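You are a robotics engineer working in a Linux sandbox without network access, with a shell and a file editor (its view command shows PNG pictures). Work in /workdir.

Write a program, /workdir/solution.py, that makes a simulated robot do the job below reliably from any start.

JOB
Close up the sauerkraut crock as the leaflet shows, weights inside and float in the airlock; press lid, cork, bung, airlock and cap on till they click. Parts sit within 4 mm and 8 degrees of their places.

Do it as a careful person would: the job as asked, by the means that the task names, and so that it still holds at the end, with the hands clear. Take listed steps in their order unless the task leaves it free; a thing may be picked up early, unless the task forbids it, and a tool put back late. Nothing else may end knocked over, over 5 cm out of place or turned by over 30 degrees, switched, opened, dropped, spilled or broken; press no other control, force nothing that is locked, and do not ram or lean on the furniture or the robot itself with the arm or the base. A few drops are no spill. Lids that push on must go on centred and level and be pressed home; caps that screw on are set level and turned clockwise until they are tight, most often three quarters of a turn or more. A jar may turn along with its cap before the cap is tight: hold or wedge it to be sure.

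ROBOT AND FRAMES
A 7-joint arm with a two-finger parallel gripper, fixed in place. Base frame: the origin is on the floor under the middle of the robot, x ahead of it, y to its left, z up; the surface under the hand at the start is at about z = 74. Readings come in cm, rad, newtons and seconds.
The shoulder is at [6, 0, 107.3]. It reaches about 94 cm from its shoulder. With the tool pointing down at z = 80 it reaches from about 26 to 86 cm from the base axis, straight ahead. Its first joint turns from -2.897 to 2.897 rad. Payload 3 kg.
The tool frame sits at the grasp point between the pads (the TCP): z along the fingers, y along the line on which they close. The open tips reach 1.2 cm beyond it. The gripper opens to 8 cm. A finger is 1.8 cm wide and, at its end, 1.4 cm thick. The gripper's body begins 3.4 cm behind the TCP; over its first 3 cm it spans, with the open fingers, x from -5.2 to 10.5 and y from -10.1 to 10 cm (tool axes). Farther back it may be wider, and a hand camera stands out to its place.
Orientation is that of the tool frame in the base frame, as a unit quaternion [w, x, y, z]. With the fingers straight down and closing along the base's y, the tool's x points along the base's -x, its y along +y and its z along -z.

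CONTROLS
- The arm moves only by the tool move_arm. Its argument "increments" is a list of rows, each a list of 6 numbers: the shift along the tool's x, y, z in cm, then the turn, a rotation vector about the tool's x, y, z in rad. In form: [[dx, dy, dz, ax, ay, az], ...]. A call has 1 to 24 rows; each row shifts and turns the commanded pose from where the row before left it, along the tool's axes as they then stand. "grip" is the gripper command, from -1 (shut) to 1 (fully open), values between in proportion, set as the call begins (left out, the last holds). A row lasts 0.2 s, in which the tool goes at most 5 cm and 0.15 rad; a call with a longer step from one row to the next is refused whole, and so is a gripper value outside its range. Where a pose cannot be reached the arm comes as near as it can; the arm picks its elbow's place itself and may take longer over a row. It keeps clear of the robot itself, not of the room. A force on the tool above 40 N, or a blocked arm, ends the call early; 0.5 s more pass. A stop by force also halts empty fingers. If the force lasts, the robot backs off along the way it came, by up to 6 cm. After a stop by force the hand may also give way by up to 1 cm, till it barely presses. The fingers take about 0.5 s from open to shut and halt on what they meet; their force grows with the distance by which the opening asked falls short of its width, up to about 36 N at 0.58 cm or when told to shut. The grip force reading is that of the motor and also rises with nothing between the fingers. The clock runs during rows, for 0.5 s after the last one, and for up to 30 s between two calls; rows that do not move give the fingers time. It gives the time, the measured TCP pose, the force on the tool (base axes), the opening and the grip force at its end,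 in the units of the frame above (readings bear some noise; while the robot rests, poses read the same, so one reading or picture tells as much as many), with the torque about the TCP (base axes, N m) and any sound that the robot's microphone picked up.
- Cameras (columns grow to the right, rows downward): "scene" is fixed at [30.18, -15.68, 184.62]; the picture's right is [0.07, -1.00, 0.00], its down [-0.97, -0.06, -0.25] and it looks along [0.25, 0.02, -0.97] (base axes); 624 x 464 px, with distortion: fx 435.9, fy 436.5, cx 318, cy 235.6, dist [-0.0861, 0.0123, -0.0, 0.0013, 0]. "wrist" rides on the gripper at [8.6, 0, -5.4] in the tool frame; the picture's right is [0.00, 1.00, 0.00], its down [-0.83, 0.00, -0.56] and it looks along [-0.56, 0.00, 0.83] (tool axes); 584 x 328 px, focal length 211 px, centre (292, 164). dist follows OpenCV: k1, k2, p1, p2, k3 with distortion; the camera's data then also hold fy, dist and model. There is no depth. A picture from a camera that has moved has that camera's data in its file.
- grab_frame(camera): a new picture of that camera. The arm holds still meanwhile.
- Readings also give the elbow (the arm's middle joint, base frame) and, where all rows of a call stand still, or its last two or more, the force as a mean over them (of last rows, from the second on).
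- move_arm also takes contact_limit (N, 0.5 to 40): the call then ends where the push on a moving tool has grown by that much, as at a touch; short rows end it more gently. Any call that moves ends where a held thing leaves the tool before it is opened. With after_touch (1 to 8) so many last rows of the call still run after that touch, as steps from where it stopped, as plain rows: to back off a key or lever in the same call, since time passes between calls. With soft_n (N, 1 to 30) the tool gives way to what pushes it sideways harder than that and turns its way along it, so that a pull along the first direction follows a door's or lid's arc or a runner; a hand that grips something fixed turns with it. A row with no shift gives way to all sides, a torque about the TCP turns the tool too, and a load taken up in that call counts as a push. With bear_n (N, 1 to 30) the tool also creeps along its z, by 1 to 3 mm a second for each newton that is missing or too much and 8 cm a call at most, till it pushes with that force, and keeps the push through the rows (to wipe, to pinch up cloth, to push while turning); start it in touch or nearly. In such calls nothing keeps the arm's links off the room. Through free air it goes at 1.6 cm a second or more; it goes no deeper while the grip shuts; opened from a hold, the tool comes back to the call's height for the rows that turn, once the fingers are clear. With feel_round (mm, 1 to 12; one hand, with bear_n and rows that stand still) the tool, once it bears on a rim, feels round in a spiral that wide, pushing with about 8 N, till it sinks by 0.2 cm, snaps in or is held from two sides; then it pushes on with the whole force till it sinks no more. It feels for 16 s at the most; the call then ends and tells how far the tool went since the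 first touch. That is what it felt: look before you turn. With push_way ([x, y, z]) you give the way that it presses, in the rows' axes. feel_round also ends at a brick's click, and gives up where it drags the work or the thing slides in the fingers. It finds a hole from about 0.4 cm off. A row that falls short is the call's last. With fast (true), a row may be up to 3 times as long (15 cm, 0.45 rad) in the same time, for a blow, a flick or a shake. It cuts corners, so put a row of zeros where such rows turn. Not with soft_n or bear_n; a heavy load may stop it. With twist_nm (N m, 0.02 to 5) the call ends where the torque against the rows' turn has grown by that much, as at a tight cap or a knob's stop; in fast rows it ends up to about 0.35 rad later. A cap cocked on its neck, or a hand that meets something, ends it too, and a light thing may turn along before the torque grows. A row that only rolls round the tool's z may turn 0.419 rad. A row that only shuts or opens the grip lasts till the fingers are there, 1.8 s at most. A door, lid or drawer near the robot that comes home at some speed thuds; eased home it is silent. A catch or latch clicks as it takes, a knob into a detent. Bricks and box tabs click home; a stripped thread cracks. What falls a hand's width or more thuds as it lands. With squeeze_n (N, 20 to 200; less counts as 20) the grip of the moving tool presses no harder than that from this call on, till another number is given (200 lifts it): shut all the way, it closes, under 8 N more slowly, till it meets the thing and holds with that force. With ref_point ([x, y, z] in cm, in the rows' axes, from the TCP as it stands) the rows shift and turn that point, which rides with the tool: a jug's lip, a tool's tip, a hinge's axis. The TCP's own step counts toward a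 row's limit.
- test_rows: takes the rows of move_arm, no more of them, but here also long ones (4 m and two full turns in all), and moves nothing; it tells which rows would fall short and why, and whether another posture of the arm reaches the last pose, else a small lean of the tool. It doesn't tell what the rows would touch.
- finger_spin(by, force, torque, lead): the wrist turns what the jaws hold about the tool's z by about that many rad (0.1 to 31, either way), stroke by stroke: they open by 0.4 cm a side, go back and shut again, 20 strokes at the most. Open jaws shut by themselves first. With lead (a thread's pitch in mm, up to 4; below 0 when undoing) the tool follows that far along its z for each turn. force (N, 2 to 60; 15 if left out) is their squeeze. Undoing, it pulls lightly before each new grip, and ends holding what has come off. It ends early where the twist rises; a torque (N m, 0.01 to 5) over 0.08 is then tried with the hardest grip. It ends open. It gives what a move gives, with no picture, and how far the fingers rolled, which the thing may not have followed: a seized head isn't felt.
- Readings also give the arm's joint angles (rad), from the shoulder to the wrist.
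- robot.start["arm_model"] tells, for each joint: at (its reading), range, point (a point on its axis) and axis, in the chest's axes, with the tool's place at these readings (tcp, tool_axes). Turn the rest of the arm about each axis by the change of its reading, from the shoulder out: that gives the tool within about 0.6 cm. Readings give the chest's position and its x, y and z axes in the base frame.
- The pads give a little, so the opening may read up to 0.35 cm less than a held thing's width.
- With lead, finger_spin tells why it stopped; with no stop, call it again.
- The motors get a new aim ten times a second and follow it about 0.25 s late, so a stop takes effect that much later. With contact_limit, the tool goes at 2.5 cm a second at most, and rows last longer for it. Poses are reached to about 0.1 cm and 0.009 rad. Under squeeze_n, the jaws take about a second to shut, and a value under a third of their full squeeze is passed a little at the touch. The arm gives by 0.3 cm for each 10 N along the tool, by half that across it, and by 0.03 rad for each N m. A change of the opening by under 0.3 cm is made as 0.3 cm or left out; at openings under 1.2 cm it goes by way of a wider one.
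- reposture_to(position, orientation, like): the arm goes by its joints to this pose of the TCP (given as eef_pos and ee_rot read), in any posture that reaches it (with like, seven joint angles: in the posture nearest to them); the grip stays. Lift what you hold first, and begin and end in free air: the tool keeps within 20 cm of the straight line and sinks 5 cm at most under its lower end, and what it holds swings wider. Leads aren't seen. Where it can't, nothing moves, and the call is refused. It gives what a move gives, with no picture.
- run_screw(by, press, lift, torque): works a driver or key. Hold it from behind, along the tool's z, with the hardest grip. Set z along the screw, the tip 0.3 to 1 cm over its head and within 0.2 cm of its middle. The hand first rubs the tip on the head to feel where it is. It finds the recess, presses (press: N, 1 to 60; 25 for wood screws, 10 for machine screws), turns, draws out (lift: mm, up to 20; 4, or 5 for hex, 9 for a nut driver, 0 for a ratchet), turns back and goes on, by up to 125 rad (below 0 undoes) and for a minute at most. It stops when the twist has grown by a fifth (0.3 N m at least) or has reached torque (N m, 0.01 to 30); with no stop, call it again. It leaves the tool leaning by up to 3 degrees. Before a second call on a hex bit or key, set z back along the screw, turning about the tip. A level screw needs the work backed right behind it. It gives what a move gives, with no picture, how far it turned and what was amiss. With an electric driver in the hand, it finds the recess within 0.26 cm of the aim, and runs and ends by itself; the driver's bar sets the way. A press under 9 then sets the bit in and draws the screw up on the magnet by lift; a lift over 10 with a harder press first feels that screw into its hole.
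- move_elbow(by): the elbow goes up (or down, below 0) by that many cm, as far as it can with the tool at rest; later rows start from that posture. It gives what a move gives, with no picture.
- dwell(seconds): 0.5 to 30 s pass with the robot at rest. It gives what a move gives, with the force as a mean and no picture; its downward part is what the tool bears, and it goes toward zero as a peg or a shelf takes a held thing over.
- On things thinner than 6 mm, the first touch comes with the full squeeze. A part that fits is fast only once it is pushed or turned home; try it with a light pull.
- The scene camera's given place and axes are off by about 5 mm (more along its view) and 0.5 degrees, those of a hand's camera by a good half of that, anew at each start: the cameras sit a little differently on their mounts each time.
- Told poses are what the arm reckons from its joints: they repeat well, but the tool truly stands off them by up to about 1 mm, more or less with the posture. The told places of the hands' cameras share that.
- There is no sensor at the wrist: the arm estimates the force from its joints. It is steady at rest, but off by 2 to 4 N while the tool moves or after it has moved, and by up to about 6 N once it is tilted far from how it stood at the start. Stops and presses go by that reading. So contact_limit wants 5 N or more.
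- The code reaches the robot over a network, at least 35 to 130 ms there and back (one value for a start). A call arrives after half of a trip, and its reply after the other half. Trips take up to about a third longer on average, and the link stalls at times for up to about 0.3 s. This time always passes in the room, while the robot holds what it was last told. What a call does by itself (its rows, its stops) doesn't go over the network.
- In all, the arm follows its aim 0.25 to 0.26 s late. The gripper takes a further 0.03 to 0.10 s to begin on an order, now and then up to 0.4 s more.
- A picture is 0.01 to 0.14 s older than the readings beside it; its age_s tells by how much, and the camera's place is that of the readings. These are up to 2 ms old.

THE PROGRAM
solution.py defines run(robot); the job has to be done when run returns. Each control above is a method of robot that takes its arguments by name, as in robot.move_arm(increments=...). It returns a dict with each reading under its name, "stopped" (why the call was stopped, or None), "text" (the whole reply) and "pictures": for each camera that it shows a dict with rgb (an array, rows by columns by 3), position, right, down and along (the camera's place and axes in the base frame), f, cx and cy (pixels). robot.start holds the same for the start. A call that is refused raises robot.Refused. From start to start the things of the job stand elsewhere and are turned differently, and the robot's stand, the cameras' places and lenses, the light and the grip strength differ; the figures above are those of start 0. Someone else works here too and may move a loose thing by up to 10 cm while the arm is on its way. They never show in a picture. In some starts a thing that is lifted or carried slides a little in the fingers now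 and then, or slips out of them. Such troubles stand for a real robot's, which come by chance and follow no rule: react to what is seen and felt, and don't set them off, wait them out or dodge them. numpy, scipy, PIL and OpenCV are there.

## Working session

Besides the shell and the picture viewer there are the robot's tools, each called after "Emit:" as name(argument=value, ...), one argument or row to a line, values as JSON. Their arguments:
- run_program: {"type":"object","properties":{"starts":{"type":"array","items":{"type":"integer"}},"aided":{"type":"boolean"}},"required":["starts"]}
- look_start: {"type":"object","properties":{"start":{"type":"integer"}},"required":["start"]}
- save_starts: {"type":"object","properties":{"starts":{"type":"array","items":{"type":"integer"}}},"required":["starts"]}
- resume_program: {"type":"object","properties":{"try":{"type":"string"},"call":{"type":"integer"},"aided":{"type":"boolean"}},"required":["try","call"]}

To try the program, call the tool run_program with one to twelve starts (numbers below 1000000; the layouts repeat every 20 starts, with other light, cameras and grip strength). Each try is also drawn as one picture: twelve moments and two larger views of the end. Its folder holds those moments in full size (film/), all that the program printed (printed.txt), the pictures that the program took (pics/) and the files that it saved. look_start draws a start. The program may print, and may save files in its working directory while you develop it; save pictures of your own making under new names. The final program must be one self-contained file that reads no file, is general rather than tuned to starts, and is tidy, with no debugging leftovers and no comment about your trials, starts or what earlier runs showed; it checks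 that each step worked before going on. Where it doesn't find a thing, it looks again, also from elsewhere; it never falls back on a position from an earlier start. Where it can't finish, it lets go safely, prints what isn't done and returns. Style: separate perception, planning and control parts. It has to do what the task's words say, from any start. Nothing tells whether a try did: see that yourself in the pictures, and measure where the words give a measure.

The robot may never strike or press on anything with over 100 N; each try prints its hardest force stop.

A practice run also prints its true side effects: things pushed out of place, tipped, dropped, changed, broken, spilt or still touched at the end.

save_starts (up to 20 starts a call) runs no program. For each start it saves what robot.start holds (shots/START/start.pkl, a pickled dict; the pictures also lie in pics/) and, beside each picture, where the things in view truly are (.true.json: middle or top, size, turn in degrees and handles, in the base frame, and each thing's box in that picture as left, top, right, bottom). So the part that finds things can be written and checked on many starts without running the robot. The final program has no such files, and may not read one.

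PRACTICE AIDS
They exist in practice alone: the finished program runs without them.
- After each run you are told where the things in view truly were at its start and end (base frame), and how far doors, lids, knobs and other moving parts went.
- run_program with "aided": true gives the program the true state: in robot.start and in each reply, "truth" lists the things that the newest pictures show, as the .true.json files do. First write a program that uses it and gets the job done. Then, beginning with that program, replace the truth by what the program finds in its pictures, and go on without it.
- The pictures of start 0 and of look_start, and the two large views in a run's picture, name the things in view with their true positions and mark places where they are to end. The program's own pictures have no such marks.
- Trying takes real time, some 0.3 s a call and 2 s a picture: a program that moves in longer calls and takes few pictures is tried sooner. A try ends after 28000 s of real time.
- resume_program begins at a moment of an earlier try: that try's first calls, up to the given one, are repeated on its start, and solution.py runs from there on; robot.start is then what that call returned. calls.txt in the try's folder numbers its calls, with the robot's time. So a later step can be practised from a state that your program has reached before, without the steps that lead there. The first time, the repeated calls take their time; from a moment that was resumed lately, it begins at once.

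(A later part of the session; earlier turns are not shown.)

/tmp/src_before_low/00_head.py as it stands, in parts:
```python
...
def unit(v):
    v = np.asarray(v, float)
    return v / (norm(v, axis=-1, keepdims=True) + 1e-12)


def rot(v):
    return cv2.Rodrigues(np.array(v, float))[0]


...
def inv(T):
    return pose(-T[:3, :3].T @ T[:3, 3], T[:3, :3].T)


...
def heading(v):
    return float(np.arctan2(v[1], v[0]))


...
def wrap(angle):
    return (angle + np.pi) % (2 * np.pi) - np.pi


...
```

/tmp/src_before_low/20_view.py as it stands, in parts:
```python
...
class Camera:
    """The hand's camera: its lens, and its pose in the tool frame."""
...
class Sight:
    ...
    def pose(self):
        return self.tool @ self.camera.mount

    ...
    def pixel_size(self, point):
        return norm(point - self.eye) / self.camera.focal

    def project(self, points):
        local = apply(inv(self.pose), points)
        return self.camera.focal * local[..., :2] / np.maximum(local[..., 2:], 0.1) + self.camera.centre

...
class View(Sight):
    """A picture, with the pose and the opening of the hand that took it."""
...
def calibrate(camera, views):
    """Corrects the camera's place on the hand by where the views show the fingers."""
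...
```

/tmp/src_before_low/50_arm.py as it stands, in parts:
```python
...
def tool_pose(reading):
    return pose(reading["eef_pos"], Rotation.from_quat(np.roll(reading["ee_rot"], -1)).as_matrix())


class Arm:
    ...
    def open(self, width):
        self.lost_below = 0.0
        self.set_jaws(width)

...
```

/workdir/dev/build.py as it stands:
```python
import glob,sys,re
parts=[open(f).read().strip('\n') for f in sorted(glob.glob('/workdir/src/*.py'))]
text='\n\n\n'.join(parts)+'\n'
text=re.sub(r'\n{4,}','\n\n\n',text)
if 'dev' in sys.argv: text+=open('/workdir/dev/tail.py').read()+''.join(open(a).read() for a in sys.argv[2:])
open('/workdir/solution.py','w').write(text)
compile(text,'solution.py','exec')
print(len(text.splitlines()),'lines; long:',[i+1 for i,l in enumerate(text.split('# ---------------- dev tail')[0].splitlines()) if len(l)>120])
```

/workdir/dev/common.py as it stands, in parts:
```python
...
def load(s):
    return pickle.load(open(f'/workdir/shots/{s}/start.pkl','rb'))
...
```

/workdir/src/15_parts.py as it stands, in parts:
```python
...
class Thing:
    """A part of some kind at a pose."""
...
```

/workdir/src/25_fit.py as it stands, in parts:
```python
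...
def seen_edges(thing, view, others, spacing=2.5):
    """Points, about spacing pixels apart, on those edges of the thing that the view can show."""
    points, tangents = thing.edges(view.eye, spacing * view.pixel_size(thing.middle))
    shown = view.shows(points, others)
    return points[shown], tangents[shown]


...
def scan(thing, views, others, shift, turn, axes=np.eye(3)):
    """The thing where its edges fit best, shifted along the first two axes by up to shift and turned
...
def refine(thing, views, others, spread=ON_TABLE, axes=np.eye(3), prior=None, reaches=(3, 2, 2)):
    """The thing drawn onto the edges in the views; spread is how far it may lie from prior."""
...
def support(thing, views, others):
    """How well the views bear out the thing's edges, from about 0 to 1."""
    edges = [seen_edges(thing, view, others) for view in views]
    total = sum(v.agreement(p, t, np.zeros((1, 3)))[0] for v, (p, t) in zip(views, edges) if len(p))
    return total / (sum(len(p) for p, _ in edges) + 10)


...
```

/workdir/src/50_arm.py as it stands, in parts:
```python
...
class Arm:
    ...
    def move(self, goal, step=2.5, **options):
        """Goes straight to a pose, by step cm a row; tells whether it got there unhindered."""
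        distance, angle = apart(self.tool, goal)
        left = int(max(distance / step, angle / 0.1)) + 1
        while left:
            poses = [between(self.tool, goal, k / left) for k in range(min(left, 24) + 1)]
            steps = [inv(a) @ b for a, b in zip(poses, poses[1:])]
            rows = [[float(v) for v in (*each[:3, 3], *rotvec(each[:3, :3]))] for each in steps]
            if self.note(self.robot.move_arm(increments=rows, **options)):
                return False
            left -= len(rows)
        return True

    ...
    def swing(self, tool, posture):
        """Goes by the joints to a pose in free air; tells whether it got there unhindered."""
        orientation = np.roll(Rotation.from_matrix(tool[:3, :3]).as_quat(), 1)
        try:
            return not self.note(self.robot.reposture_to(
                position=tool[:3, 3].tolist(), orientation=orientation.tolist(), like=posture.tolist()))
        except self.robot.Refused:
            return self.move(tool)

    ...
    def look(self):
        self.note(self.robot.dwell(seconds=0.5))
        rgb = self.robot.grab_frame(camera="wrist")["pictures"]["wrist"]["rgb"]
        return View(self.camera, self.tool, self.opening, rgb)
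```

```bash
cd /workdir; python dev/hidden.py 040 224:53.4:1.2 225:56.2:-3.6 226:55.4:39.2 227:70.4:10.7 228:71.2:-8.3 229:59.9:-6.8 230:58.9:30.4 231:67.5:-2.7 232:58.2:7.2 233:65.3:-2.4 234:84.5:10.5 235:58.7:37.5; cp solution.py dev/final_040.py; grep -n "turn_onto" dev/*.py | head -3; python dev/build.py dev
```

```text
dev/final_040.py:88:def turn_onto(a, b):
2217 lines; long: []
```

View /workdir/view/t.png

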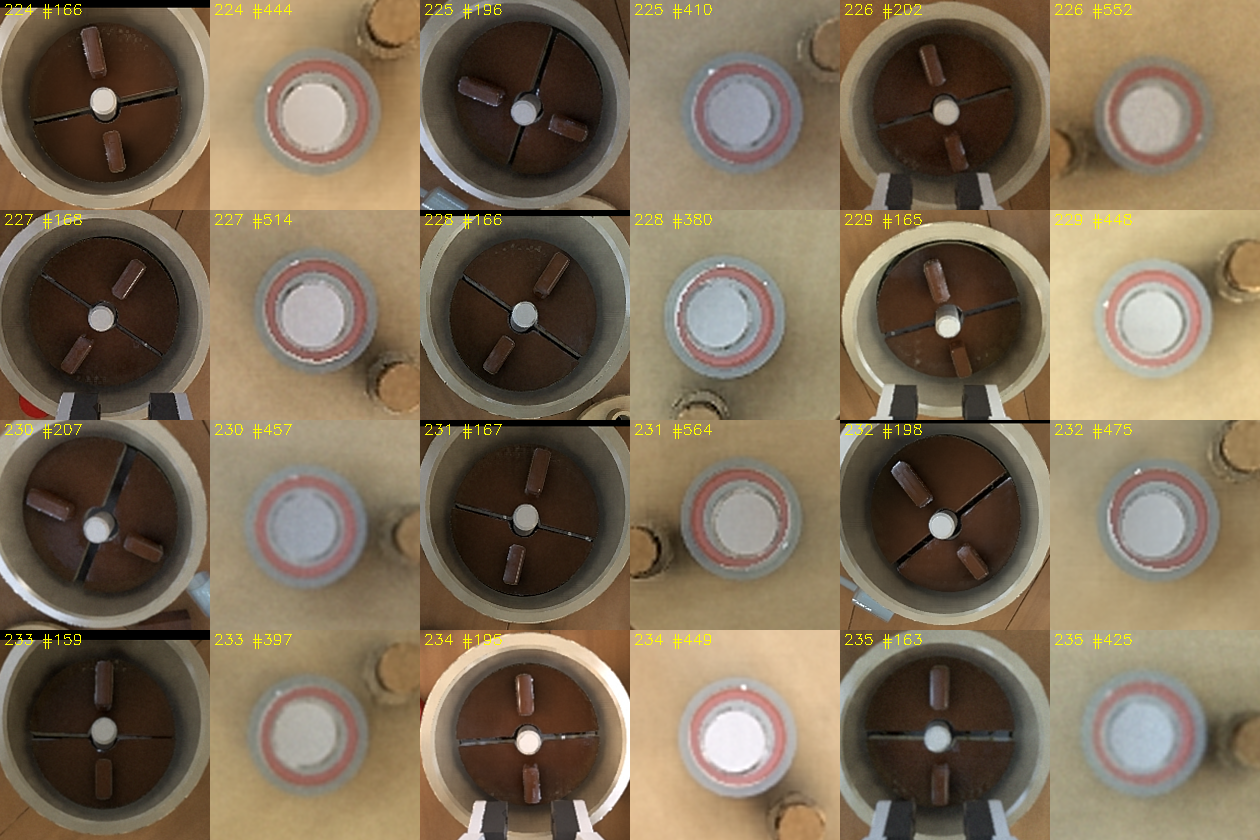

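Emit:
run_program(
  starts=[226,227,230,231],
  aided=true,
)

```text
start 226: the program ran to its end; ended at 624 s after 448 calls; force stops 0; side effects: none; picture: runs/041_start226/film.png
truly, at the start (base frame, cm): sauerkraut crock middle [55.4, 39.2, 80.0], turned -40.0 degrees; cabbage plate middle [62.5, 13.1, 76.1], turned -29.0 degrees; crock weight middle [90.0, 11.3, 75.6], turned -128.0 degrees; crock weight middle [83.3, 28.7, 75.6], turned -97.0 degrees; airlock float middle [47.7, 53.4, 75.5], turned -53.0 degrees; crock lid middle [11.1, 55.8, 75.8], turned -88.0 degrees; cork middle [46.7, 59.3, 74.9], turned 74.0 degrees; rubber bung middle [30.6, 47.5, 75.5], turned -21.0 degrees; airlock middle [38.8, 56.4, 75.8], turned 74.0 degrees; airlock cap middle [31.7, 65.7, 74.6], turned 34.0 degrees
truly, at the end (base frame, cm): sauerkraut crock middle [55.4, 39.2, 80.0], turned -40.0 degrees; crock lid middle [55.4, 39.2, 87.0], turned -134.0 degrees; cork middle [52.0, 35.6, 88.4], turned -179.0 degrees; airlock cap middle [55.4, 39.2, 96.3], turned 5.0 degrees; leaflet middle [89.5, 52.0, 87.3], turned -39.0 degrees
The first weight: the hand can't bring it to its place in this grip.
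The bung: it slipped out of the fingers.
The crock is closed.
calls 448 pics 73 clock 623.8

start 227: the program ran to its end; ended at 635 s after 438 calls; force stops 0; side effects: none; picture: runs/041_start227/film.png
truly, at the start (base frame, cm): sauerkraut crock middle [70.4, 10.7, 80.0], turned 89.0 degrees; cabbage plate middle [47.9, -11.6, 76.1], turned 96.0 degrees; crock weight middle [56.9, -34.8, 75.6], turned -61.0 degrees; crock weight middle [72.5, -14.8, 75.6], turned -129.0 degrees; airlock float middle [53.5, 43.4, 75.5], turned -61.0 degrees; crock lid middle [44.6, 22.0, 75.8], turned 102.0 degrees; cork middle [49.5, 0.7, 74.9], turned -46.0 degrees; rubber bung middle [63.7, 38.1, 75.5], turned -122.0 degrees; airlock middle [74.3, 42.6, 78.0], turned 84.0 degrees; airlock cap middle [74.7, 24.2, 74.6], turned 113.0 degrees
truly, at the end (base frame, cm): sauerkraut crock middle [70.4, 10.7, 80.0], turned 89.0 degrees; crock lid middle [70.4, 10.7, 87.0], turned 165.0 degrees; cork middle [65.7, 11.9, 88.4], turned 120.0 degrees; rubber bung middle [70.4, 10.7, 88.8], turned -152.0 degrees; airlock middle [70.4, 10.7, 92.5], turned 55.0 degrees; airlock cap middle [70.4, 10.7, 96.3], turned 97.0 degrees; airlock stand middle [76.9, 38.6, 75.3], turned -63.0 degrees
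The cork: it doesn't go in.
The crock is closed.
calls 438 pics 70 clock 634.9

start 230: the program ran to its end; ended at 616 s after 410 calls; force stops 0; side effects: none; picture: runs/041_start230/film.png
truly, at the start (base frame, cm): sauerkraut crock middle [58.9, 30.4, 80.0], turned 96.0 degrees; cabbage plate middle [71.1, 11.6, 76.1], turned -45.0 degrees; crock weight middle [83.3, 4.9, 75.6], turned -130.0 degrees; crock weight middle [82.3, 25.7, 75.6], turned -37.0 degrees; airlock float middle [49.3, 66.8, 75.5], turned 149.0 degrees; crock lid middle [66.3, 54.2, 75.8], turned 150.0 degrees; cork middle [34.8, 46.1, 74.9], turned 93.0 degrees; rubber bung middle [36.9, 56.7, 75.5], turned 23.0 degrees; airlock middle [44.6, 38.9, 75.8], turned -132.0 degrees; airlock cap middle [41.0, 63.2, 74.6], turned -47.0 degrees; airlock stand middle [49.2, 45.8, 75.3], turned -70.0 degrees
truly, at the end (base frame, cm): sauerkraut crock middle [58.9, 30.4, 80.0], turned 96.0 degrees; airlock float middle [58.9, 30.3, 94.1], turned 120.0 degrees; crock lid middle [58.9, 30.4, 87.0], turned -105.0 degrees; cork middle [57.6, 25.6, 88.4], turned -105.0 degrees; rubber bung middle [58.9, 30.4, 88.8], turned -5.0 degrees; airlock middle [58.9, 30.4, 92.5], turned -151.0 degrees; airlock cap middle [58.9, 30.4, 96.3], turned -75.0 degrees; airlock stand middle [49.2, 45.8, 75.3], turned -70.0 degrees
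The crock is closed.
calls 410 pics 68 clock 615.7

start 231: the program ran to its end; ended at 651 s after 430 calls; force stops 0; side effects: none; picture: runs/041_start231/film.png
truly, at the start (base frame, cm): sauerkraut crock middle [67.5, -2.7, 80.0], turned 4.0 degrees; cabbage plate middle [46.8, -24.8, 76.1], turned -46.0 degrees; crock weight middle [71.6, -45.0, 75.6], turned 143.0 degrees; crock weight middle [73.3, -22.4, 75.6], turned 43.0 degrees; airlock float middle [60.6, 8.9, 75.5], turned -63.0 degrees; crock lid middle [74.8, 18.9, 75.8], turned -24.0 degrees; cork middle [46.8, 8.9, 74.9], turned 62.0 degrees; rubber bung middle [67.1, 50.6, 75.5], turned 57.0 degrees; airlock middle [89.3, 26.1, 75.8], turned 0.0 degrees; airlock cap middle [52.6, 27.4, 74.6], turned -75.0 degrees; airlock stand middle [72.0, 36.0, 75.3], turned -90.0 degrees
truly, at the end (base frame, cm): sauerkraut crock middle [67.5, -2.7, 80.0], turned 4.0 degrees; crock lid middle [67.5, -2.7, 87.0], turned -134.0 degrees; cork middle [64.1, -6.2, 88.4], turned -146.0 degrees; airlock middle [67.5, -2.7, 92.5], turned 73.0 degrees; airlock cap middle [67.5, -2.7, 96.3], turned -103.0 degrees; leaflet middle [93.8, -16.0, 87.3], turned -87.0 degrees
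The crock is closed.
calls 430 pics 69 clock 650.8
```

```bash
cd /workdir; python dev/chk.py 041; cat > dev/pics.py <<'EOF'
import sys,glob,os,cv2,numpy as np
run,lo,hi=sys.argv[1],int(sys.argv[2]),int(sys.argv[3]); T=[]
for f in sorted(glob.glob(f'/workdir/runs/{run}/pics/*_wrist.png')):
    n=int(os.path.basename(f)[:3])
    if lo<=n<=hi:
        im=cv2.imread(f)[40:328,142:442]; im=cv2.resize(im,(210,202),interpolation=cv2.INTER_AREA); cv2.putText(im,str(n),(3,14),0,.5,(0,255,255),1); T.append(im)
while len(T)%6: T.append(T[0]*0)
cv2.imwrite('/workdir/view/t.png',np.vstack([np.hstack(T[i:i+6]) for i in range(0,len(T),6)])); print(len(T))
EOF
python dev/pics.py 040_start227 200 400
```

```text
041 s226 ok  al0 bg0 ck1 cp0 fl0 lid0 pl1 w1-1 w2-2 dyaw -1.0 seam 1.0 snaps 5 pecks ai4 thumb 1 park 0
041 s227 ok  al0 bg0 ck-0 cp0 fl0 lid0 pl1 w11 w21 dyaw -1.0 seam 0.0 snaps 5 pecks co4,1 thumb 1 park 0
041 s230 ok  al0 bg0 ck1 cp0 fl1 lid0 pl0 w11 w2-2 dyaw 0.0 seam 0.0 snaps 5 pecks  thumb 1 park 1
041 s231 ok  al0 bg0 ck-0 cp0 fl2 lid0 pl0 w1-0 w2-1 dyaw 0.0 seam 0.0 snaps 5 pecks ai2 thumb 1 park 1
30
```

View /workdir/view/t.png

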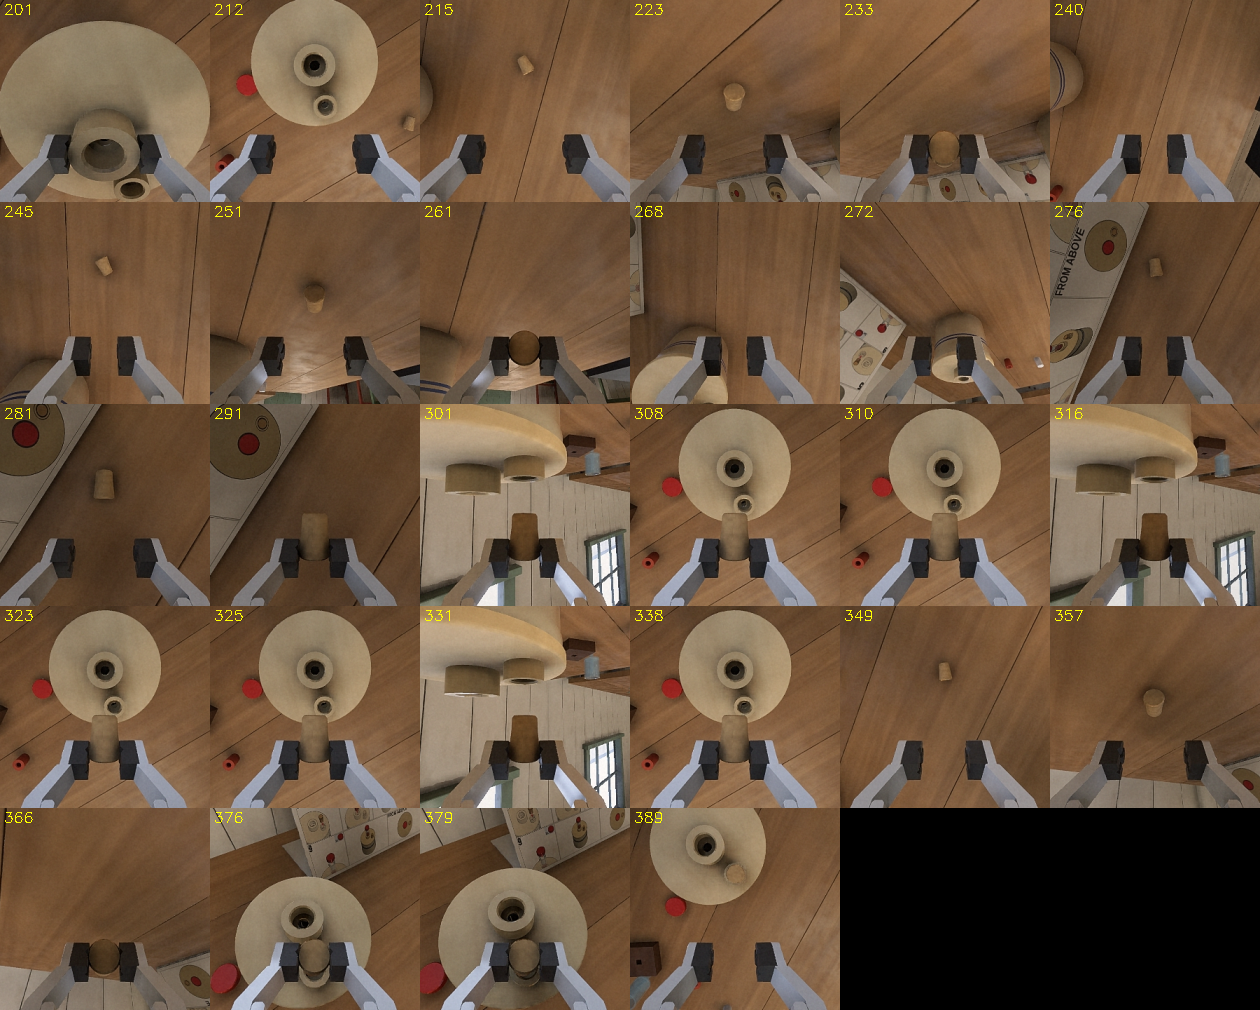

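```bash
cd /workdir; python dev/pics.py 040_start226 255 385; cp view/t.png view/a.png; python dev/pics.py 040_start231 225 375; python -c "
import cv2,numpy as np
cv2.imwrite('/workdir/view/t.png',np.vstack([cv2.imread('/workdir/view/a.png'),cv2.imread('/workdir/view/t.png')]))"; sed -n 262,318p runs/040_start226/calls.txt | tr '\n' ';' | sed 's/ s / /g;s/move_arm/m/g;s/reposture_to/R/g;s/grab_frame/PIC/g;s/dwell/d/g'; echo; sed -n 262,330p runs/040_start231/calls.txt | tr '\n' ';' | sed 's/ s / /g;s/move_arm/m/g;s/reposture_to/R/g;s/grab_frame/PIC/g;s/dwell/d/g'
```

```text
18
18
262 376.2 m;263 377.5 m;264 379.3 m;265 381.1 m;266 382.6 R;267 384.1 R;268 385.2 d;269 385.2 PIC;270 386.7 m;271 388.4 R;272 390.2 R;273 392.5 m;274 393.6 d;275 393.6 PIC;276 396.5 m;277 398.2 m;278 400.0 m;279 400.7 m;280 402.1 m;281 403.7 m;282 404.6 m;283 405.7 d;284 405.8 PIC;285 407.7 R;286 409.3 m;287 411.2 R;288 413.1 R;289 414.2 d;290 414.2 PIC;291 416.3 m;292 417.7 R;293 418.7 d;294 418.8 PIC;295 420.3 m;296 421.9 R;297 423.5 R;298 425.1 R;299 427.5 m;300 428.6 d;301 428.6 PIC;302 430.5 m;303 432.1 R;304 433.7 R;305 434.8 d;306 434.9 PIC;307 436.7 R;308 438.4 R;309 439.5 d;310 439.5 PIC;311 441.2 R;312 442.7 R;313 443.7 d;314 443.8 PIC;315 445.6 R;316 446.6 d;317 446.7 PIC;318 448.1 m;
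262 417.1 R;263 418.6 R;264 420.1 R;265 421.6 R;266 422.9 R;267 424.3 R;268 425.5 m;269 426.6 d;270 426.6 PIC;271 427.8 m;272 428.9 d;273 428.9 PIC;274 430.1 m;275 431.3 m;276 433.7 m;277 434.6 m;278 435.4 m;279 437.6 m;280 438.3 m;281 439.3 m;282 441.3 m;283 442.1 m;284 443.0 m;285 445.2 m;286 446.1 m;287 447.1 m;288 448.1 m;289 450.0 R;290 451.6 R;291 452.7 d;292 452.8 PIC;293 453.7 m;294 455.4 R;295 456.9 R;296 458.5 m;297 462.2 m;298 463.2 m;299 464.9 m;300 466.7 m;301 468.5 m;302 470.2 R;303 471.9 R;304 473.0 d;305 473.1 PIC;306 474.6 m;307 476.6 R;308 478.5 R;309 480.9 m;310 481.9 d;311 482.0 PIC;312 485.1 m;313 486.9 m;314 488.8 m;315 489.6 m;316 491.0 m;317 492.6 m;318 493.6 m;319 494.6 d;320 494.7 PIC;321 496.6 R;322 498.1 m;323 500.1 R;324 501.9 R;325 502.9 d;326 503.0 PIC;327 504.4 m;328 505.6 R;329 506.7 d;330 506.7 PIC;
```

View /workdir/view/t.png

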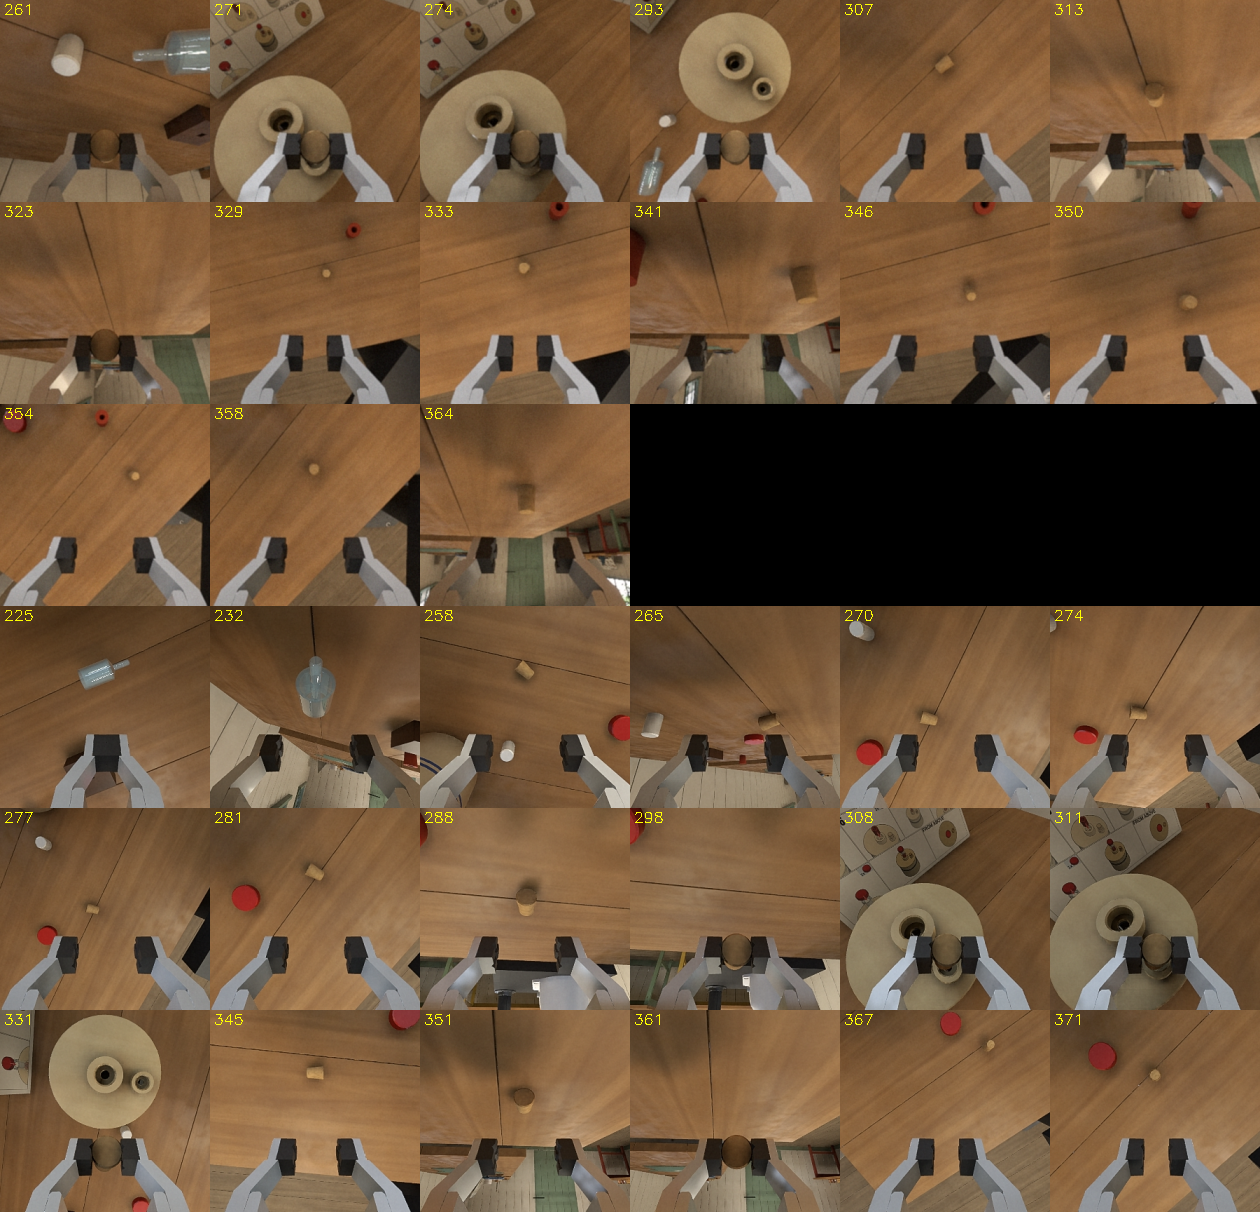

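```bash
cd /workdir; cat > dev/meas.py <<'EOF'
"""Offsets of the weights from their places, measured in an unaided try's own pictures."""
import sys,glob,json,os,pickle,importlib.util
import numpy as np, cv2
sp=importlib.util.spec_from_file_location('S','/workdir/dev/final_040.py'); S=importlib.util.module_from_spec(sp); sp.loader.exec_module(S)
CR={0:(44.9,-11.8),1:(46.3,53.5),2:(56.5,-5.4),3:(64.9,-4.7),4:(53.4,1.2),5:(56.2,-3.6),6:(55.4,39.2),7:(70.4,10.7),8:(71.2,-8.3),9:(59.9,-6.8),10:(58.9,30.4),11:(67.5,-2.7),12:(58.2,7.2),13:(65.3,-2.4),14:(84.5,10.5),15:(58.7,37.5),16:(64.8,-10.2),17:(59.8,-1.3),18:(64.7,-5.0),19:(67.5,-12.9)}
def pic(f):
    c=json.load(open(f)); c['rgb']=cv2.imread(f[:-5]+'.png')[...,::-1]; return c
def campose(c): return S.pose(c['position'],S.Rotation.from_matrix(np.array([c[a] for a in('right','down','along')]).T).as_matrix())
def dark(c,crock):
    R=np.array([c['right'],c['down'],c['along']]); a=np.arange(24)/24*2*np.pi
    l=(np.c_[crock[0]+4*np.cos(a),crock[1]+4*np.sin(a),a*0+82.5]-c['position'])@R.T
    u=(c['f']*l[:,:2]/l[:,2:]+[c['cx'],c['cy']]).astype(int)
    return np.percentile(c['rgb'][u[:,1].clip(0,327),u[:,0].clip(0,583),1],75)<80
for path in sorted(glob.glob(f'/workdir/runs/{sys.argv[1]}*')):
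    s=int(path.split('start')[-1]); crock=np.array(CR[s%20]); st=pickle.load(open(f'/workdir/shots/{s%20}/start.pkl','rb'))
    F=sorted(glob.glob(path+'/pics/*_wrist.json')); c0=pic(F[0]); cam=S.Camera(c0,S.tool_pose(st)); told=cam.mount.copy()
    mk=lambda c,w:S.View(cam,campose(c)@S.inv(told),w,c['rgb'])
    S.calibrate(cam,[mk(c0,8.0)]+[mk(pic(f),1.5) for f in F[1:10]])
    last=None
    for f in F[10:]:
        c=json.load(open(f)); R=np.array([c['right'],c['down'],c['along']]); ray=S.unit([0,-.15,1])
        for d in(18,22,26):
            t=c['position']+d*(R.T@ray)
            if abs(t[2]-82.5)<1.2 and 2<np.hypot(*(t[:2]-crock))<4.4 and dark(pic(f),crock): last=(f,t)
    if not last: print(s,'no picture'); continue
    v=mk(pic(last[0]),2.1); ck=S.refine(S.Thing('crock',S.pose((*crock,74))),[v],[]); C=ck.pose[:3,3]
    pl=S.Thing('plate',S.pose(C+6.4*S.Z)); a=S.heading(last[1]-C)-np.pi/2; W=[]
    for k in(0,1):
        w=S.Thing('weight',S.pose(C+6.9*S.Z,S.rot((a+k*np.pi)*S.Z)))
        w=S.refine(S.scan(w,[v],[ck,pl],.5,.2),[v],[ck,pl],np.array([.3,.3,.02,0,0,.1]),reaches=(3,2,2,2)); W.append(w)
    y=[S.heading(w.pose[:3,0]) for w in W]; dy=S.wrap(y[1]-y[0]-np.pi); yaw=y[0]+dy/2
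    off=[w.middle-S.Thing('weight',S.pose(C+6.9*S.Z,S.rot((yaw+k*np.pi)*S.Z))).middle for k,w in enumerate(W)]
    print(s,'pic',os.path.basename(last[0])[:3],'crock err %.1f mm'%(10*np.hypot(*(C[:2]-crock))),'weights off mm',[round(float(10*np.hypot(*o[:2])),1) for o in off],'turn apart %.1f deg'%np.degrees(dy))
EOF
cd dev; python meas.py 040; python meas.py 041; python meas.py 037; python meas.py 036
```

```text
224 pic 166 crock err 1.5 mm weights off mm [3.5, 1.2] turn apart 1.6 deg
225 pic 196 crock err 1.3 mm weights off mm [8.5, 4.5] turn apart -9.9 deg
226 pic 202 crock err 0.6 mm weights off mm [6.7, 5.6] turn apart -14.9 deg
227 pic 168 crock err 1.4 mm weights off mm [7.8, 5.2] turn apart -4.3 deg
228 pic 166 crock err 1.0 mm weights off mm [6.9, 6.0] turn apart 17.0 deg
229 pic 165 crock err 1.3 mm weights off mm [4.6, 3.3] turn apart -2.0 deg
230 pic 207 crock err 1.0 mm weights off mm [1.5, 2.8] turn apart -3.5 deg
231 pic 167 crock err 1.4 mm weights off mm [2.1, 0.9] turn apart -0.0 deg
232 pic 198 crock err 1.2 mm weights off mm [8.0, 8.1] turn apart -0.6 deg
233 pic 159 crock err 0.4 mm weights off mm [8.0, 5.0] turn apart -0.5 deg
234 pic 195 crock err 1.0 mm weights off mm [5.8, 7.0] turn apart 10.1 deg
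235 pic 163 crock err 0.9 mm weights off mm [3.4, 8.2] turn apart -9.6 deg
226 pic 200 crock err 0.4 mm weights off mm [1.9, 9.3] turn apart 6.7 deg
227 pic 167 crock err 1.5 mm weights off mm [8.6, 4.8] turn apart -2.6 deg
230 pic 165 crock err 0.7 mm weights off mm [3.6, 5.0] turn apart -16.7 deg
231 pic 167 crock err 2.2 mm weights off mm [0.4, 1.0] turn apart -0.8 deg
112 pic 190 crock err 1.1 mm weights off mm [4.3, 6.3] turn apart 13.3 deg
113 pic 172 crock err 1.2 mm weights off mm [1.0, 2.7] turn apart -0.0 deg
114 pic 193 crock err 0.6 mm weights off mm [7.3, 7.1] turn apart 2.7 deg
115 pic 161 crock err 0.8 mm weights off mm [8.0, 7.5] turn apart -8.6 deg
116 pic 185 crock err 0.7 mm weights off mm [8.1, 3.6] turn apart -15.3 deg
117 pic 172 crock err 0.7 mm weights off mm [5.7, 7.6] turn apart 16.5 deg
118 pic 164 crock err 0.2 mm weights off mm [1.3, 1.3] turn apart 1.1 deg
119 pic 161 crock err 0.7 mm weights off mm [6.4, 8.6] turn apart 15.5 deg
220 pic 171 crock err 1.1 mm weights off mm [4.2, 8.1] turn apart 0.2 deg
221 pic 182 crock err 2.0 mm weights off mm [4.2, 4.2] turn apart -0.7 deg
222 pic 188 crock err 0.2 mm weights off mm [5.7, 4.9] turn apart 17.6 deg
223 pic 157 crock err 0.1 mm weights off mm [9.1, 6.5] turn apart -3.3 deg
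100 pic 172 crock err 0.8 mm weights off mm [7.4, 6.5] turn apart 1.4 deg
101 pic 189 crock err 2.3 mm weights off mm [0.6, 0.8] turn apart -1.0 deg
102 pic 172 crock err 0.5 mm weights off mm [6.7, 3.5] turn apart 2.9 deg
103 pic 166 crock err 0.9 mm weights off mm [6.2, 8.4] turn apart 19.7 deg
104 pic 192 crock err 0.8 mm weights off mm [4.2, 2.7] turn apart -0.1 deg
105 pic 166 crock err 0.3 mm weights off mm [5.5, 7.2] turn apart 13.9 deg
106 pic 201 crock err 1.6 mm weights off mm [1.0, 1.8] turn apart 0.6 deg
107 pic 223 crock err 0.1 mm weights off mm [6.6, 5.4] turn apart 15.1 deg
108 pic 165 crock err 0.4 mm weights off mm [10.4, 7.9] turn apart -3.3 deg
109 pic 161 crock err 2.2 mm weights off mm [1.5, 4.7] turn apart 4.1 deg
110 pic 165 crock err 0.1 mm weights off mm [10.2, 0.2] turn apart 2.7 deg
111 pic 165 crock err 0.5 mm weights off mm [9.8, 11.5] turn apart 1.1 deg
```

```bash
cd /workdir/dev; python - <<'EOF'
s=open('meas.py').read()
s=s.replace("a=S.heading(last[1]-C)-np.pi/2; W=[]","""W=[]
    at=lambda a:S.Thing('weight',S.pose(C+6.9*S.Z,S.rot(a*S.Z)))
    a=max(np.arange(0,np.pi,.03),key=lambda a:sum(S.support(S.scan(at(a+k*np.pi),[v],[ck,pl],.3,0),[v],[ck,pl]) for k in(0,1)))""")
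s=s.replace("S.scan(w,[v],[ck,pl],.5,.2)","S.scan(w,[v],[ck,pl],.5,.06)")
open('meas.py','w').write(s)
EOF
python meas.py 041; echo; python meas.py 040; echo; (python meas.py 037; python meas.py 036) | cut -d' ' -f1,8-
```

```text
226 pic 200 crock err 0.4 mm weights off mm [2.4, 8.9] turn apart 2.5 deg
227 pic 167 crock err 1.5 mm weights off mm [6.5, 6.3] turn apart 5.1 deg
230 pic 165 crock err 0.7 mm weights off mm [5.7, 5.3] turn apart -1.7 deg
231 pic 167 crock err 2.2 mm weights off mm [1.0, 0.4] turn apart 0.7 deg

224 pic 166 crock err 1.5 mm weights off mm [3.5, 1.2] turn apart 1.6 deg
225 pic 196 crock err 1.3 mm weights off mm [8.5, 4.5] turn apart -9.3 deg
226 pic 202 crock err 0.6 mm weights off mm [6.7, 4.1] turn apart -0.2 deg
227 pic 168 crock err 1.4 mm weights off mm [8.5, 5.3] turn apart -1.5 deg
228 pic 166 crock err 1.0 mm weights off mm [5.9, 7.3] turn apart 0.8 deg
229 pic 165 crock err 1.3 mm weights off mm [2.5, 5.1] turn apart -2.0 deg
230 pic 207 crock err 1.0 mm weights off mm [3.1, 3.5] turn apart 4.8 deg
231 pic 167 crock err 1.4 mm weights off mm [2.2, 0.9] turn apart -0.0 deg
232 pic 198 crock err 1.2 mm weights off mm [8.0, 8.0] turn apart -0.6 deg
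233 pic 159 crock err 0.4 mm weights off mm [8.6, 4.3] turn apart -3.9 deg
234 pic 195 crock err 1.0 mm weights off mm [6.3, 5.8] turn apart -5.1 deg
235 pic 163 crock err 0.9 mm weights off mm [4.6, 7.1] turn apart 3.5 deg

112 weights off mm [6.0, 6.6] turn apart -7.5 deg
113 weights off mm [1.0, 2.7] turn apart -0.1 deg
114 weights off mm [7.3, 5.9] turn apart 0.3 deg
115 weights off mm [8.7, 4.5] turn apart 3.6 deg
116 weights off mm [5.2, 3.9] turn apart 1.7 deg
117 weights off mm [6.7, 6.5] turn apart 1.0 deg
118 weights off mm [0.9, 1.3] turn apart 0.3 deg
119 weights off mm [5.6, 9.9] turn apart 7.9 deg
220 weights off mm [4.9, 9.1] turn apart 8.5 deg
221 weights off mm [4.2, 4.2] turn apart 0.7 deg
222 weights off mm [2.8, 6.7] turn apart 0.4 deg
223 weights off mm [7.4, 4.8] turn apart 1.9 deg
100 weights off mm [7.8, 3.8] turn apart -7.4 deg
101 weights off mm [0.8, 0.6] turn apart 1.0 deg
102 weights off mm [3.0, 6.5] turn apart 0.3 deg
103 weights off mm [4.6, 8.7] turn apart -0.9 deg
104 weights off mm [4.0, 2.7] turn apart -0.2 deg
105 weights off mm [4.2, 5.0] turn apart 1.7 deg
106 weights off mm [1.0, 1.8] turn apart 0.5 deg
107 weights off mm [9.0, 5.4] turn apart -2.9 deg
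108 weights off mm [1.5, 7.3] turn apart -0.6 deg
109 weights off mm [4.8, 2.9] turn apart 0.9 deg
110 weights off mm [10.0, 1.8] turn apart -3.1 deg
111 weights off mm [6.4, 3.6] turn apart -3.5 deg
```

```bash
cd /workdir/dev; python - <<'EOF'
s=open('meas.py').read()
s=s.replace("for path in sorted(","T=[]\nfor path in sorted(")
s+="""
    u=v.project(C+8.5*S.Z); h=7.5/v.pixel_size(C+8.5*S.Z); k=200/h
    im=cv2.warpAffine((255*(cv2.imread(last[0][:-5]+'.png')/255)**.6).astype(np.uint8),np.array([[k,0,200-k*u[0]],[0,k,200-k*u[1]]]),(400,400),flags=cv2.INTER_CUBIC)
    for t,col in ((ck,(255,255,0)),(W[0],(0,255,0)),(W[1],(0,255,255))):
        for p in v.project(S.seen_edges(t,v,[] if t is ck else [ck,pl])[0]): cv2.circle(im,tuple(int(round(x)) for x in (p-u)*k+200),1,col,-1)
    cv2.putText(im,str(s),(3,14),0,.5,(0,0,255),1); T.append(im)
T=T[:6]
while len(T)%3: T.append(T[0]*0)
cv2.imwrite('/workdir/view/t.png',np.vstack([np.hstack(T[i:i+3]) for i in range(0,len(T),3)]))
"""
open('meas.py','w').write(s)
EOF
python meas.py 041 >/dev/null; grep "locate_on_seat second\|locate_on_seat first" ../runs/041*/trace.txt | cut -c12-230
```

```text
_start226/trace.txt: 128  186.8       < locate_on_seat first weight (0s) True at [57.84 36.96 82.58] err [ 0.24 -0.24  0.08] tilt 1.1/0 yaw -134/-135.0 off [0.1  0.07 0.19] sup [0.62] n [271]
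_start226/trace.txt: 171  248.4       < locate_on_seat second weight (0s) True at [53.25 41.16 82.71] err [-0.05 -0.04  0.21] tilt 1.1/0 yaw 46/46.0 off [ 0.05 -0.04  0.32] sup [0.58] n [236]
_start227/trace.txt: 102  159.2       < locate_on_seat first weight (0s) True at [71.24 13.77 82.45] err [ 0.04 -0.03 -0.05] tilt 1.1/0 yaw -15/-15.0 off [0.04 0.08 0.15] sup [0.61] n [236]
_start227/trace.txt: 140  215.1       < locate_on_seat second weight (0s) True at [69.73  7.63 82.32] err [ 0.03  0.03 -0.18] tilt 0.5/0 yaw 166/166.0 off [ 0.04 -0.02 -0.  ] sup [0.68] n [229]
_start230/trace.txt: 101  156.9       < locate_on_seat first weight (0s) True at [62.07 29.58 82.49] err [ 0.07 -0.02 -0.01] tilt 1.2/0 yaw -105/-105.0 off [ 0.09 -0.05  0.06] sup [0.67] n [253]
_start230/trace.txt: 138  213.4       < locate_on_seat second weight (0s) True at [56.03 31.2  82.51] err [-0.07 -0.    0.01] tilt 2.0/0 yaw 75/75.0 off [ 0.05 -0.04  0.07] sup [0.59] n [232]
_start231/trace.txt: 104  160.8       < locate_on_seat first weight (0s) True at [65.28 -0.49 82.5 ] err [-0.02  0.11 -0.  ] tilt 1.0/0 yaw 46/46.0 off [0.01 0.   0.07] sup [0.63] n [234]
_start231/trace.txt: 141  212.6       < locate_on_seat second weight (0s) True at [69.78 -4.81 82.63] err [ 0.08 -0.01  0.13] tilt 1.8/0 yaw -134/-134.0 off [ 0.02 -0.05  0.16] sup [0.68] n [272]
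```

View /workdir/view/t.png

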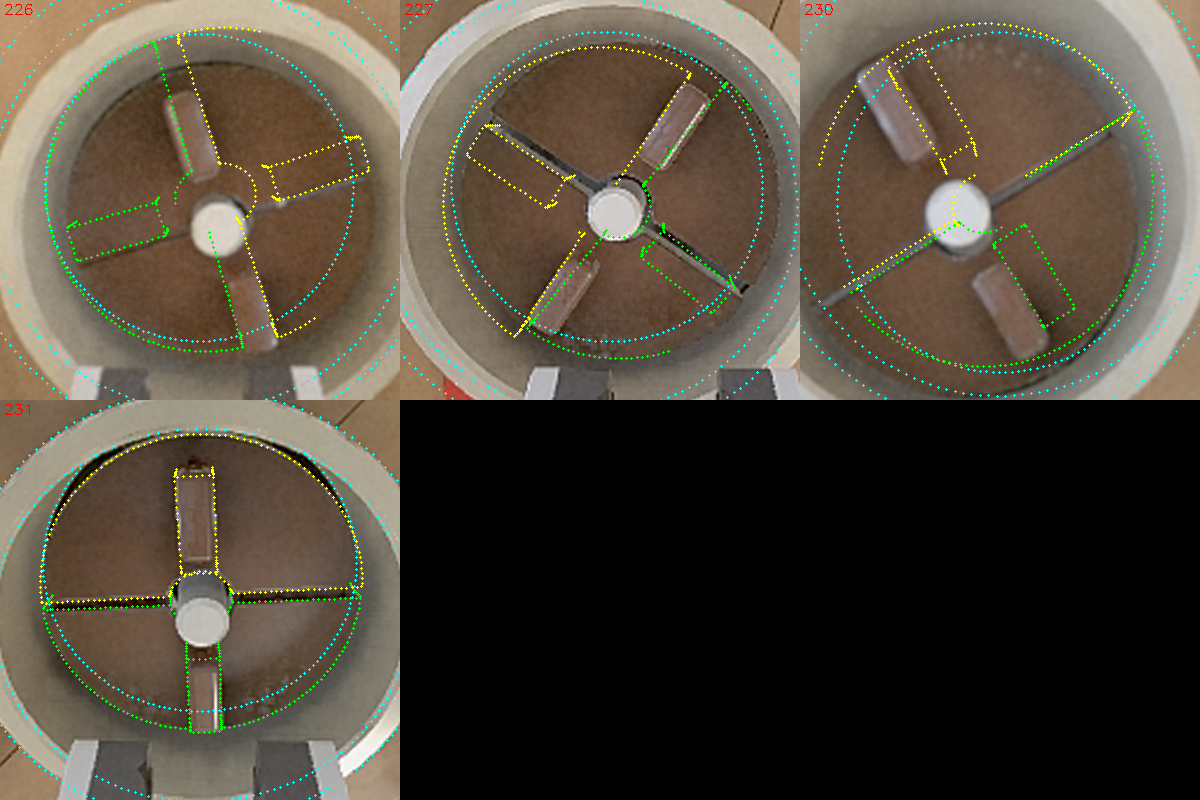

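```bash
cd /workdir/dev; python - <<'EOF'
s=open('meas.py').read()
s=s.replace("    S.calibrate(cam,[mk(c0,8.0)]+[mk(pic(f),1.5) for f in F[1:10]])\n","")
s=s.replace("c0=pic(F[0]); cam=S.Camera(c0,S.tool_pose(st)); told=cam.mount.copy()","c0=pic(F[0]); cam=S.Camera(c0,S.tool_pose(st)); cam.mount=S.Camera(st['pictures']['wrist'],S.tool_pose(st)).mount; told=cam.mount.copy()")
s=s.replace("ck=S.refine(S.Thing('crock',S.pose((*crock,74))),[v],[]);","ck=S.refine(S.scan(S.Thing('crock',S.pose((*crock,74))),[v],[],1.5,0),[v],[],np.array([2,2,1,0,0,0]),reaches=(5,4,3,2,2));")
open('meas.py','w').write(s)
EOF
python meas.py 041; echo; python meas.py 040; cp ../view/t.png ../view/a.png; echo; (python meas.py 037; python meas.py 036) | cut -d' ' -f1,8-
```

```text
226 pic 200 crock err 4.0 mm weights off mm [1.7, 2.1] turn apart -0.4 deg
227 pic 167 crock err 0.7 mm weights off mm [0.8, 1.0] turn apart -0.5 deg
230 pic 165 crock err 2.5 mm weights off mm [3.1, 0.8] turn apart 0.0 deg
231 pic 167 crock err 1.7 mm weights off mm [0.4, 0.5] turn apart 0.7 deg

224 pic 166 crock err 2.1 mm weights off mm [0.5, 0.4] turn apart 0.9 deg
225 pic 196 crock err 3.6 mm weights off mm [0.4, 1.3] turn apart 0.1 deg
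226 pic 202 crock err 4.0 mm weights off mm [0.7, 1.9] turn apart 1.0 deg
227 pic 168 crock err 0.4 mm weights off mm [2.3, 0.1] turn apart 0.3 deg
228 pic 166 crock err 3.2 mm weights off mm [0.4, 0.5] turn apart -0.3 deg
229 pic 165 crock err 4.6 mm weights off mm [1.7, 1.9] turn apart 0.5 deg
230 pic 207 crock err 1.7 mm weights off mm [0.4, 4.2] turn apart -0.2 deg
231 pic 167 crock err 1.5 mm weights off mm [2.1, 0.5] turn apart -0.1 deg
232 pic 198 crock err 1.8 mm weights off mm [0.9, 1.4] turn apart -0.5 deg
233 pic 159 crock err 1.1 mm weights off mm [0.3, 1.4] turn apart -1.4 deg
234 pic 195 crock err 4.4 mm weights off mm [0.2, 0.4] turn apart 0.3 deg
235 pic 163 crock err 3.5 mm weights off mm [0.9, 1.9] turn apart 1.4 deg

112 weights off mm [0.3, 0.8] turn apart 0.3 deg
113 weights off mm [1.2, 0.7] turn apart -0.2 deg
114 weights off mm [1.5, 0.6] turn apart -0.1 deg
115 weights off mm [1.2, 0.5] turn apart 1.2 deg
116 weights off mm [0.7, 0.2] turn apart 0.2 deg
117 weights off mm [0.1, 1.6] turn apart 0.6 deg
118 weights off mm [0.8, 0.6] turn apart 0.2 deg
119 weights off mm [0.8, 1.0] turn apart -1.4 deg
220 weights off mm [1.0, 1.5] turn apart -0.1 deg
221 weights off mm [0.5, 0.6] turn apart 0.7 deg
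222 weights off mm [0.5, 1.0] turn apart -0.5 deg
223 weights off mm [0.8, 0.8] turn apart -0.1 deg
100 weights off mm [2.1, 1.1] turn apart 0.9 deg
101 weights off mm [0.2, 0.4] turn apart 0.6 deg
102 weights off mm [1.6, 0.8] turn apart -0.1 deg
103 weights off mm [0.6, 0.7] turn apart -0.3 deg
104 weights off mm [2.9, 0.9] turn apart 0.2 deg
105 weights off mm [1.2, 0.4] turn apart 1.1 deg
106 weights off mm [1.4, 0.9] turn apart 0.4 deg
107 weights off mm [5.6, 5.8] turn apart 5.8 deg
108 weights off mm [1.2, 0.3] turn apart -1.4 deg
109 weights off mm [1.5, 0.5] turn apart 1.1 deg
110 weights off mm [0.9, 1.0] turn apart -0.2 deg
111 weights off mm [5.8, 6.0] turn apart 2.6 deg
```

```bash
cd /workdir/dev; for r in 040_start230 036_start107 036_start111; do python meas.py $r; cp ../view/t.png ../view/$r.png; done; python -c "
import cv2,numpy as np
cv2.imwrite('/workdir/view/t.png',np.hstack([cv2.imread(f'/workdir/view/{r}.png')[:,:400] for r in '040_start230 036_start107 036_start111'.split()]))"; cp ../view/t.png ../view/a.png; python pics.py 040_start230 130 210; python -c "
import cv2,numpy as np
a=cv2.imread('/workdir/view/a.png'); b=cv2.imread('/workdir/view/t.png')
cv2.imwrite('/workdir/view/t.png',np.vstack([np.pad(a,((0,0),(0,60),(0,0))),b]))"
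```

```text
230 pic 207 crock err 1.7 mm weights off mm [0.4, 4.2] turn apart -0.2 deg
107 pic 223 crock err 1.4 mm weights off mm [5.6, 5.8] turn apart 5.8 deg
111 pic 165 crock err 5.1 mm weights off mm [5.8, 6.0] turn apart 2.6 deg
12
```

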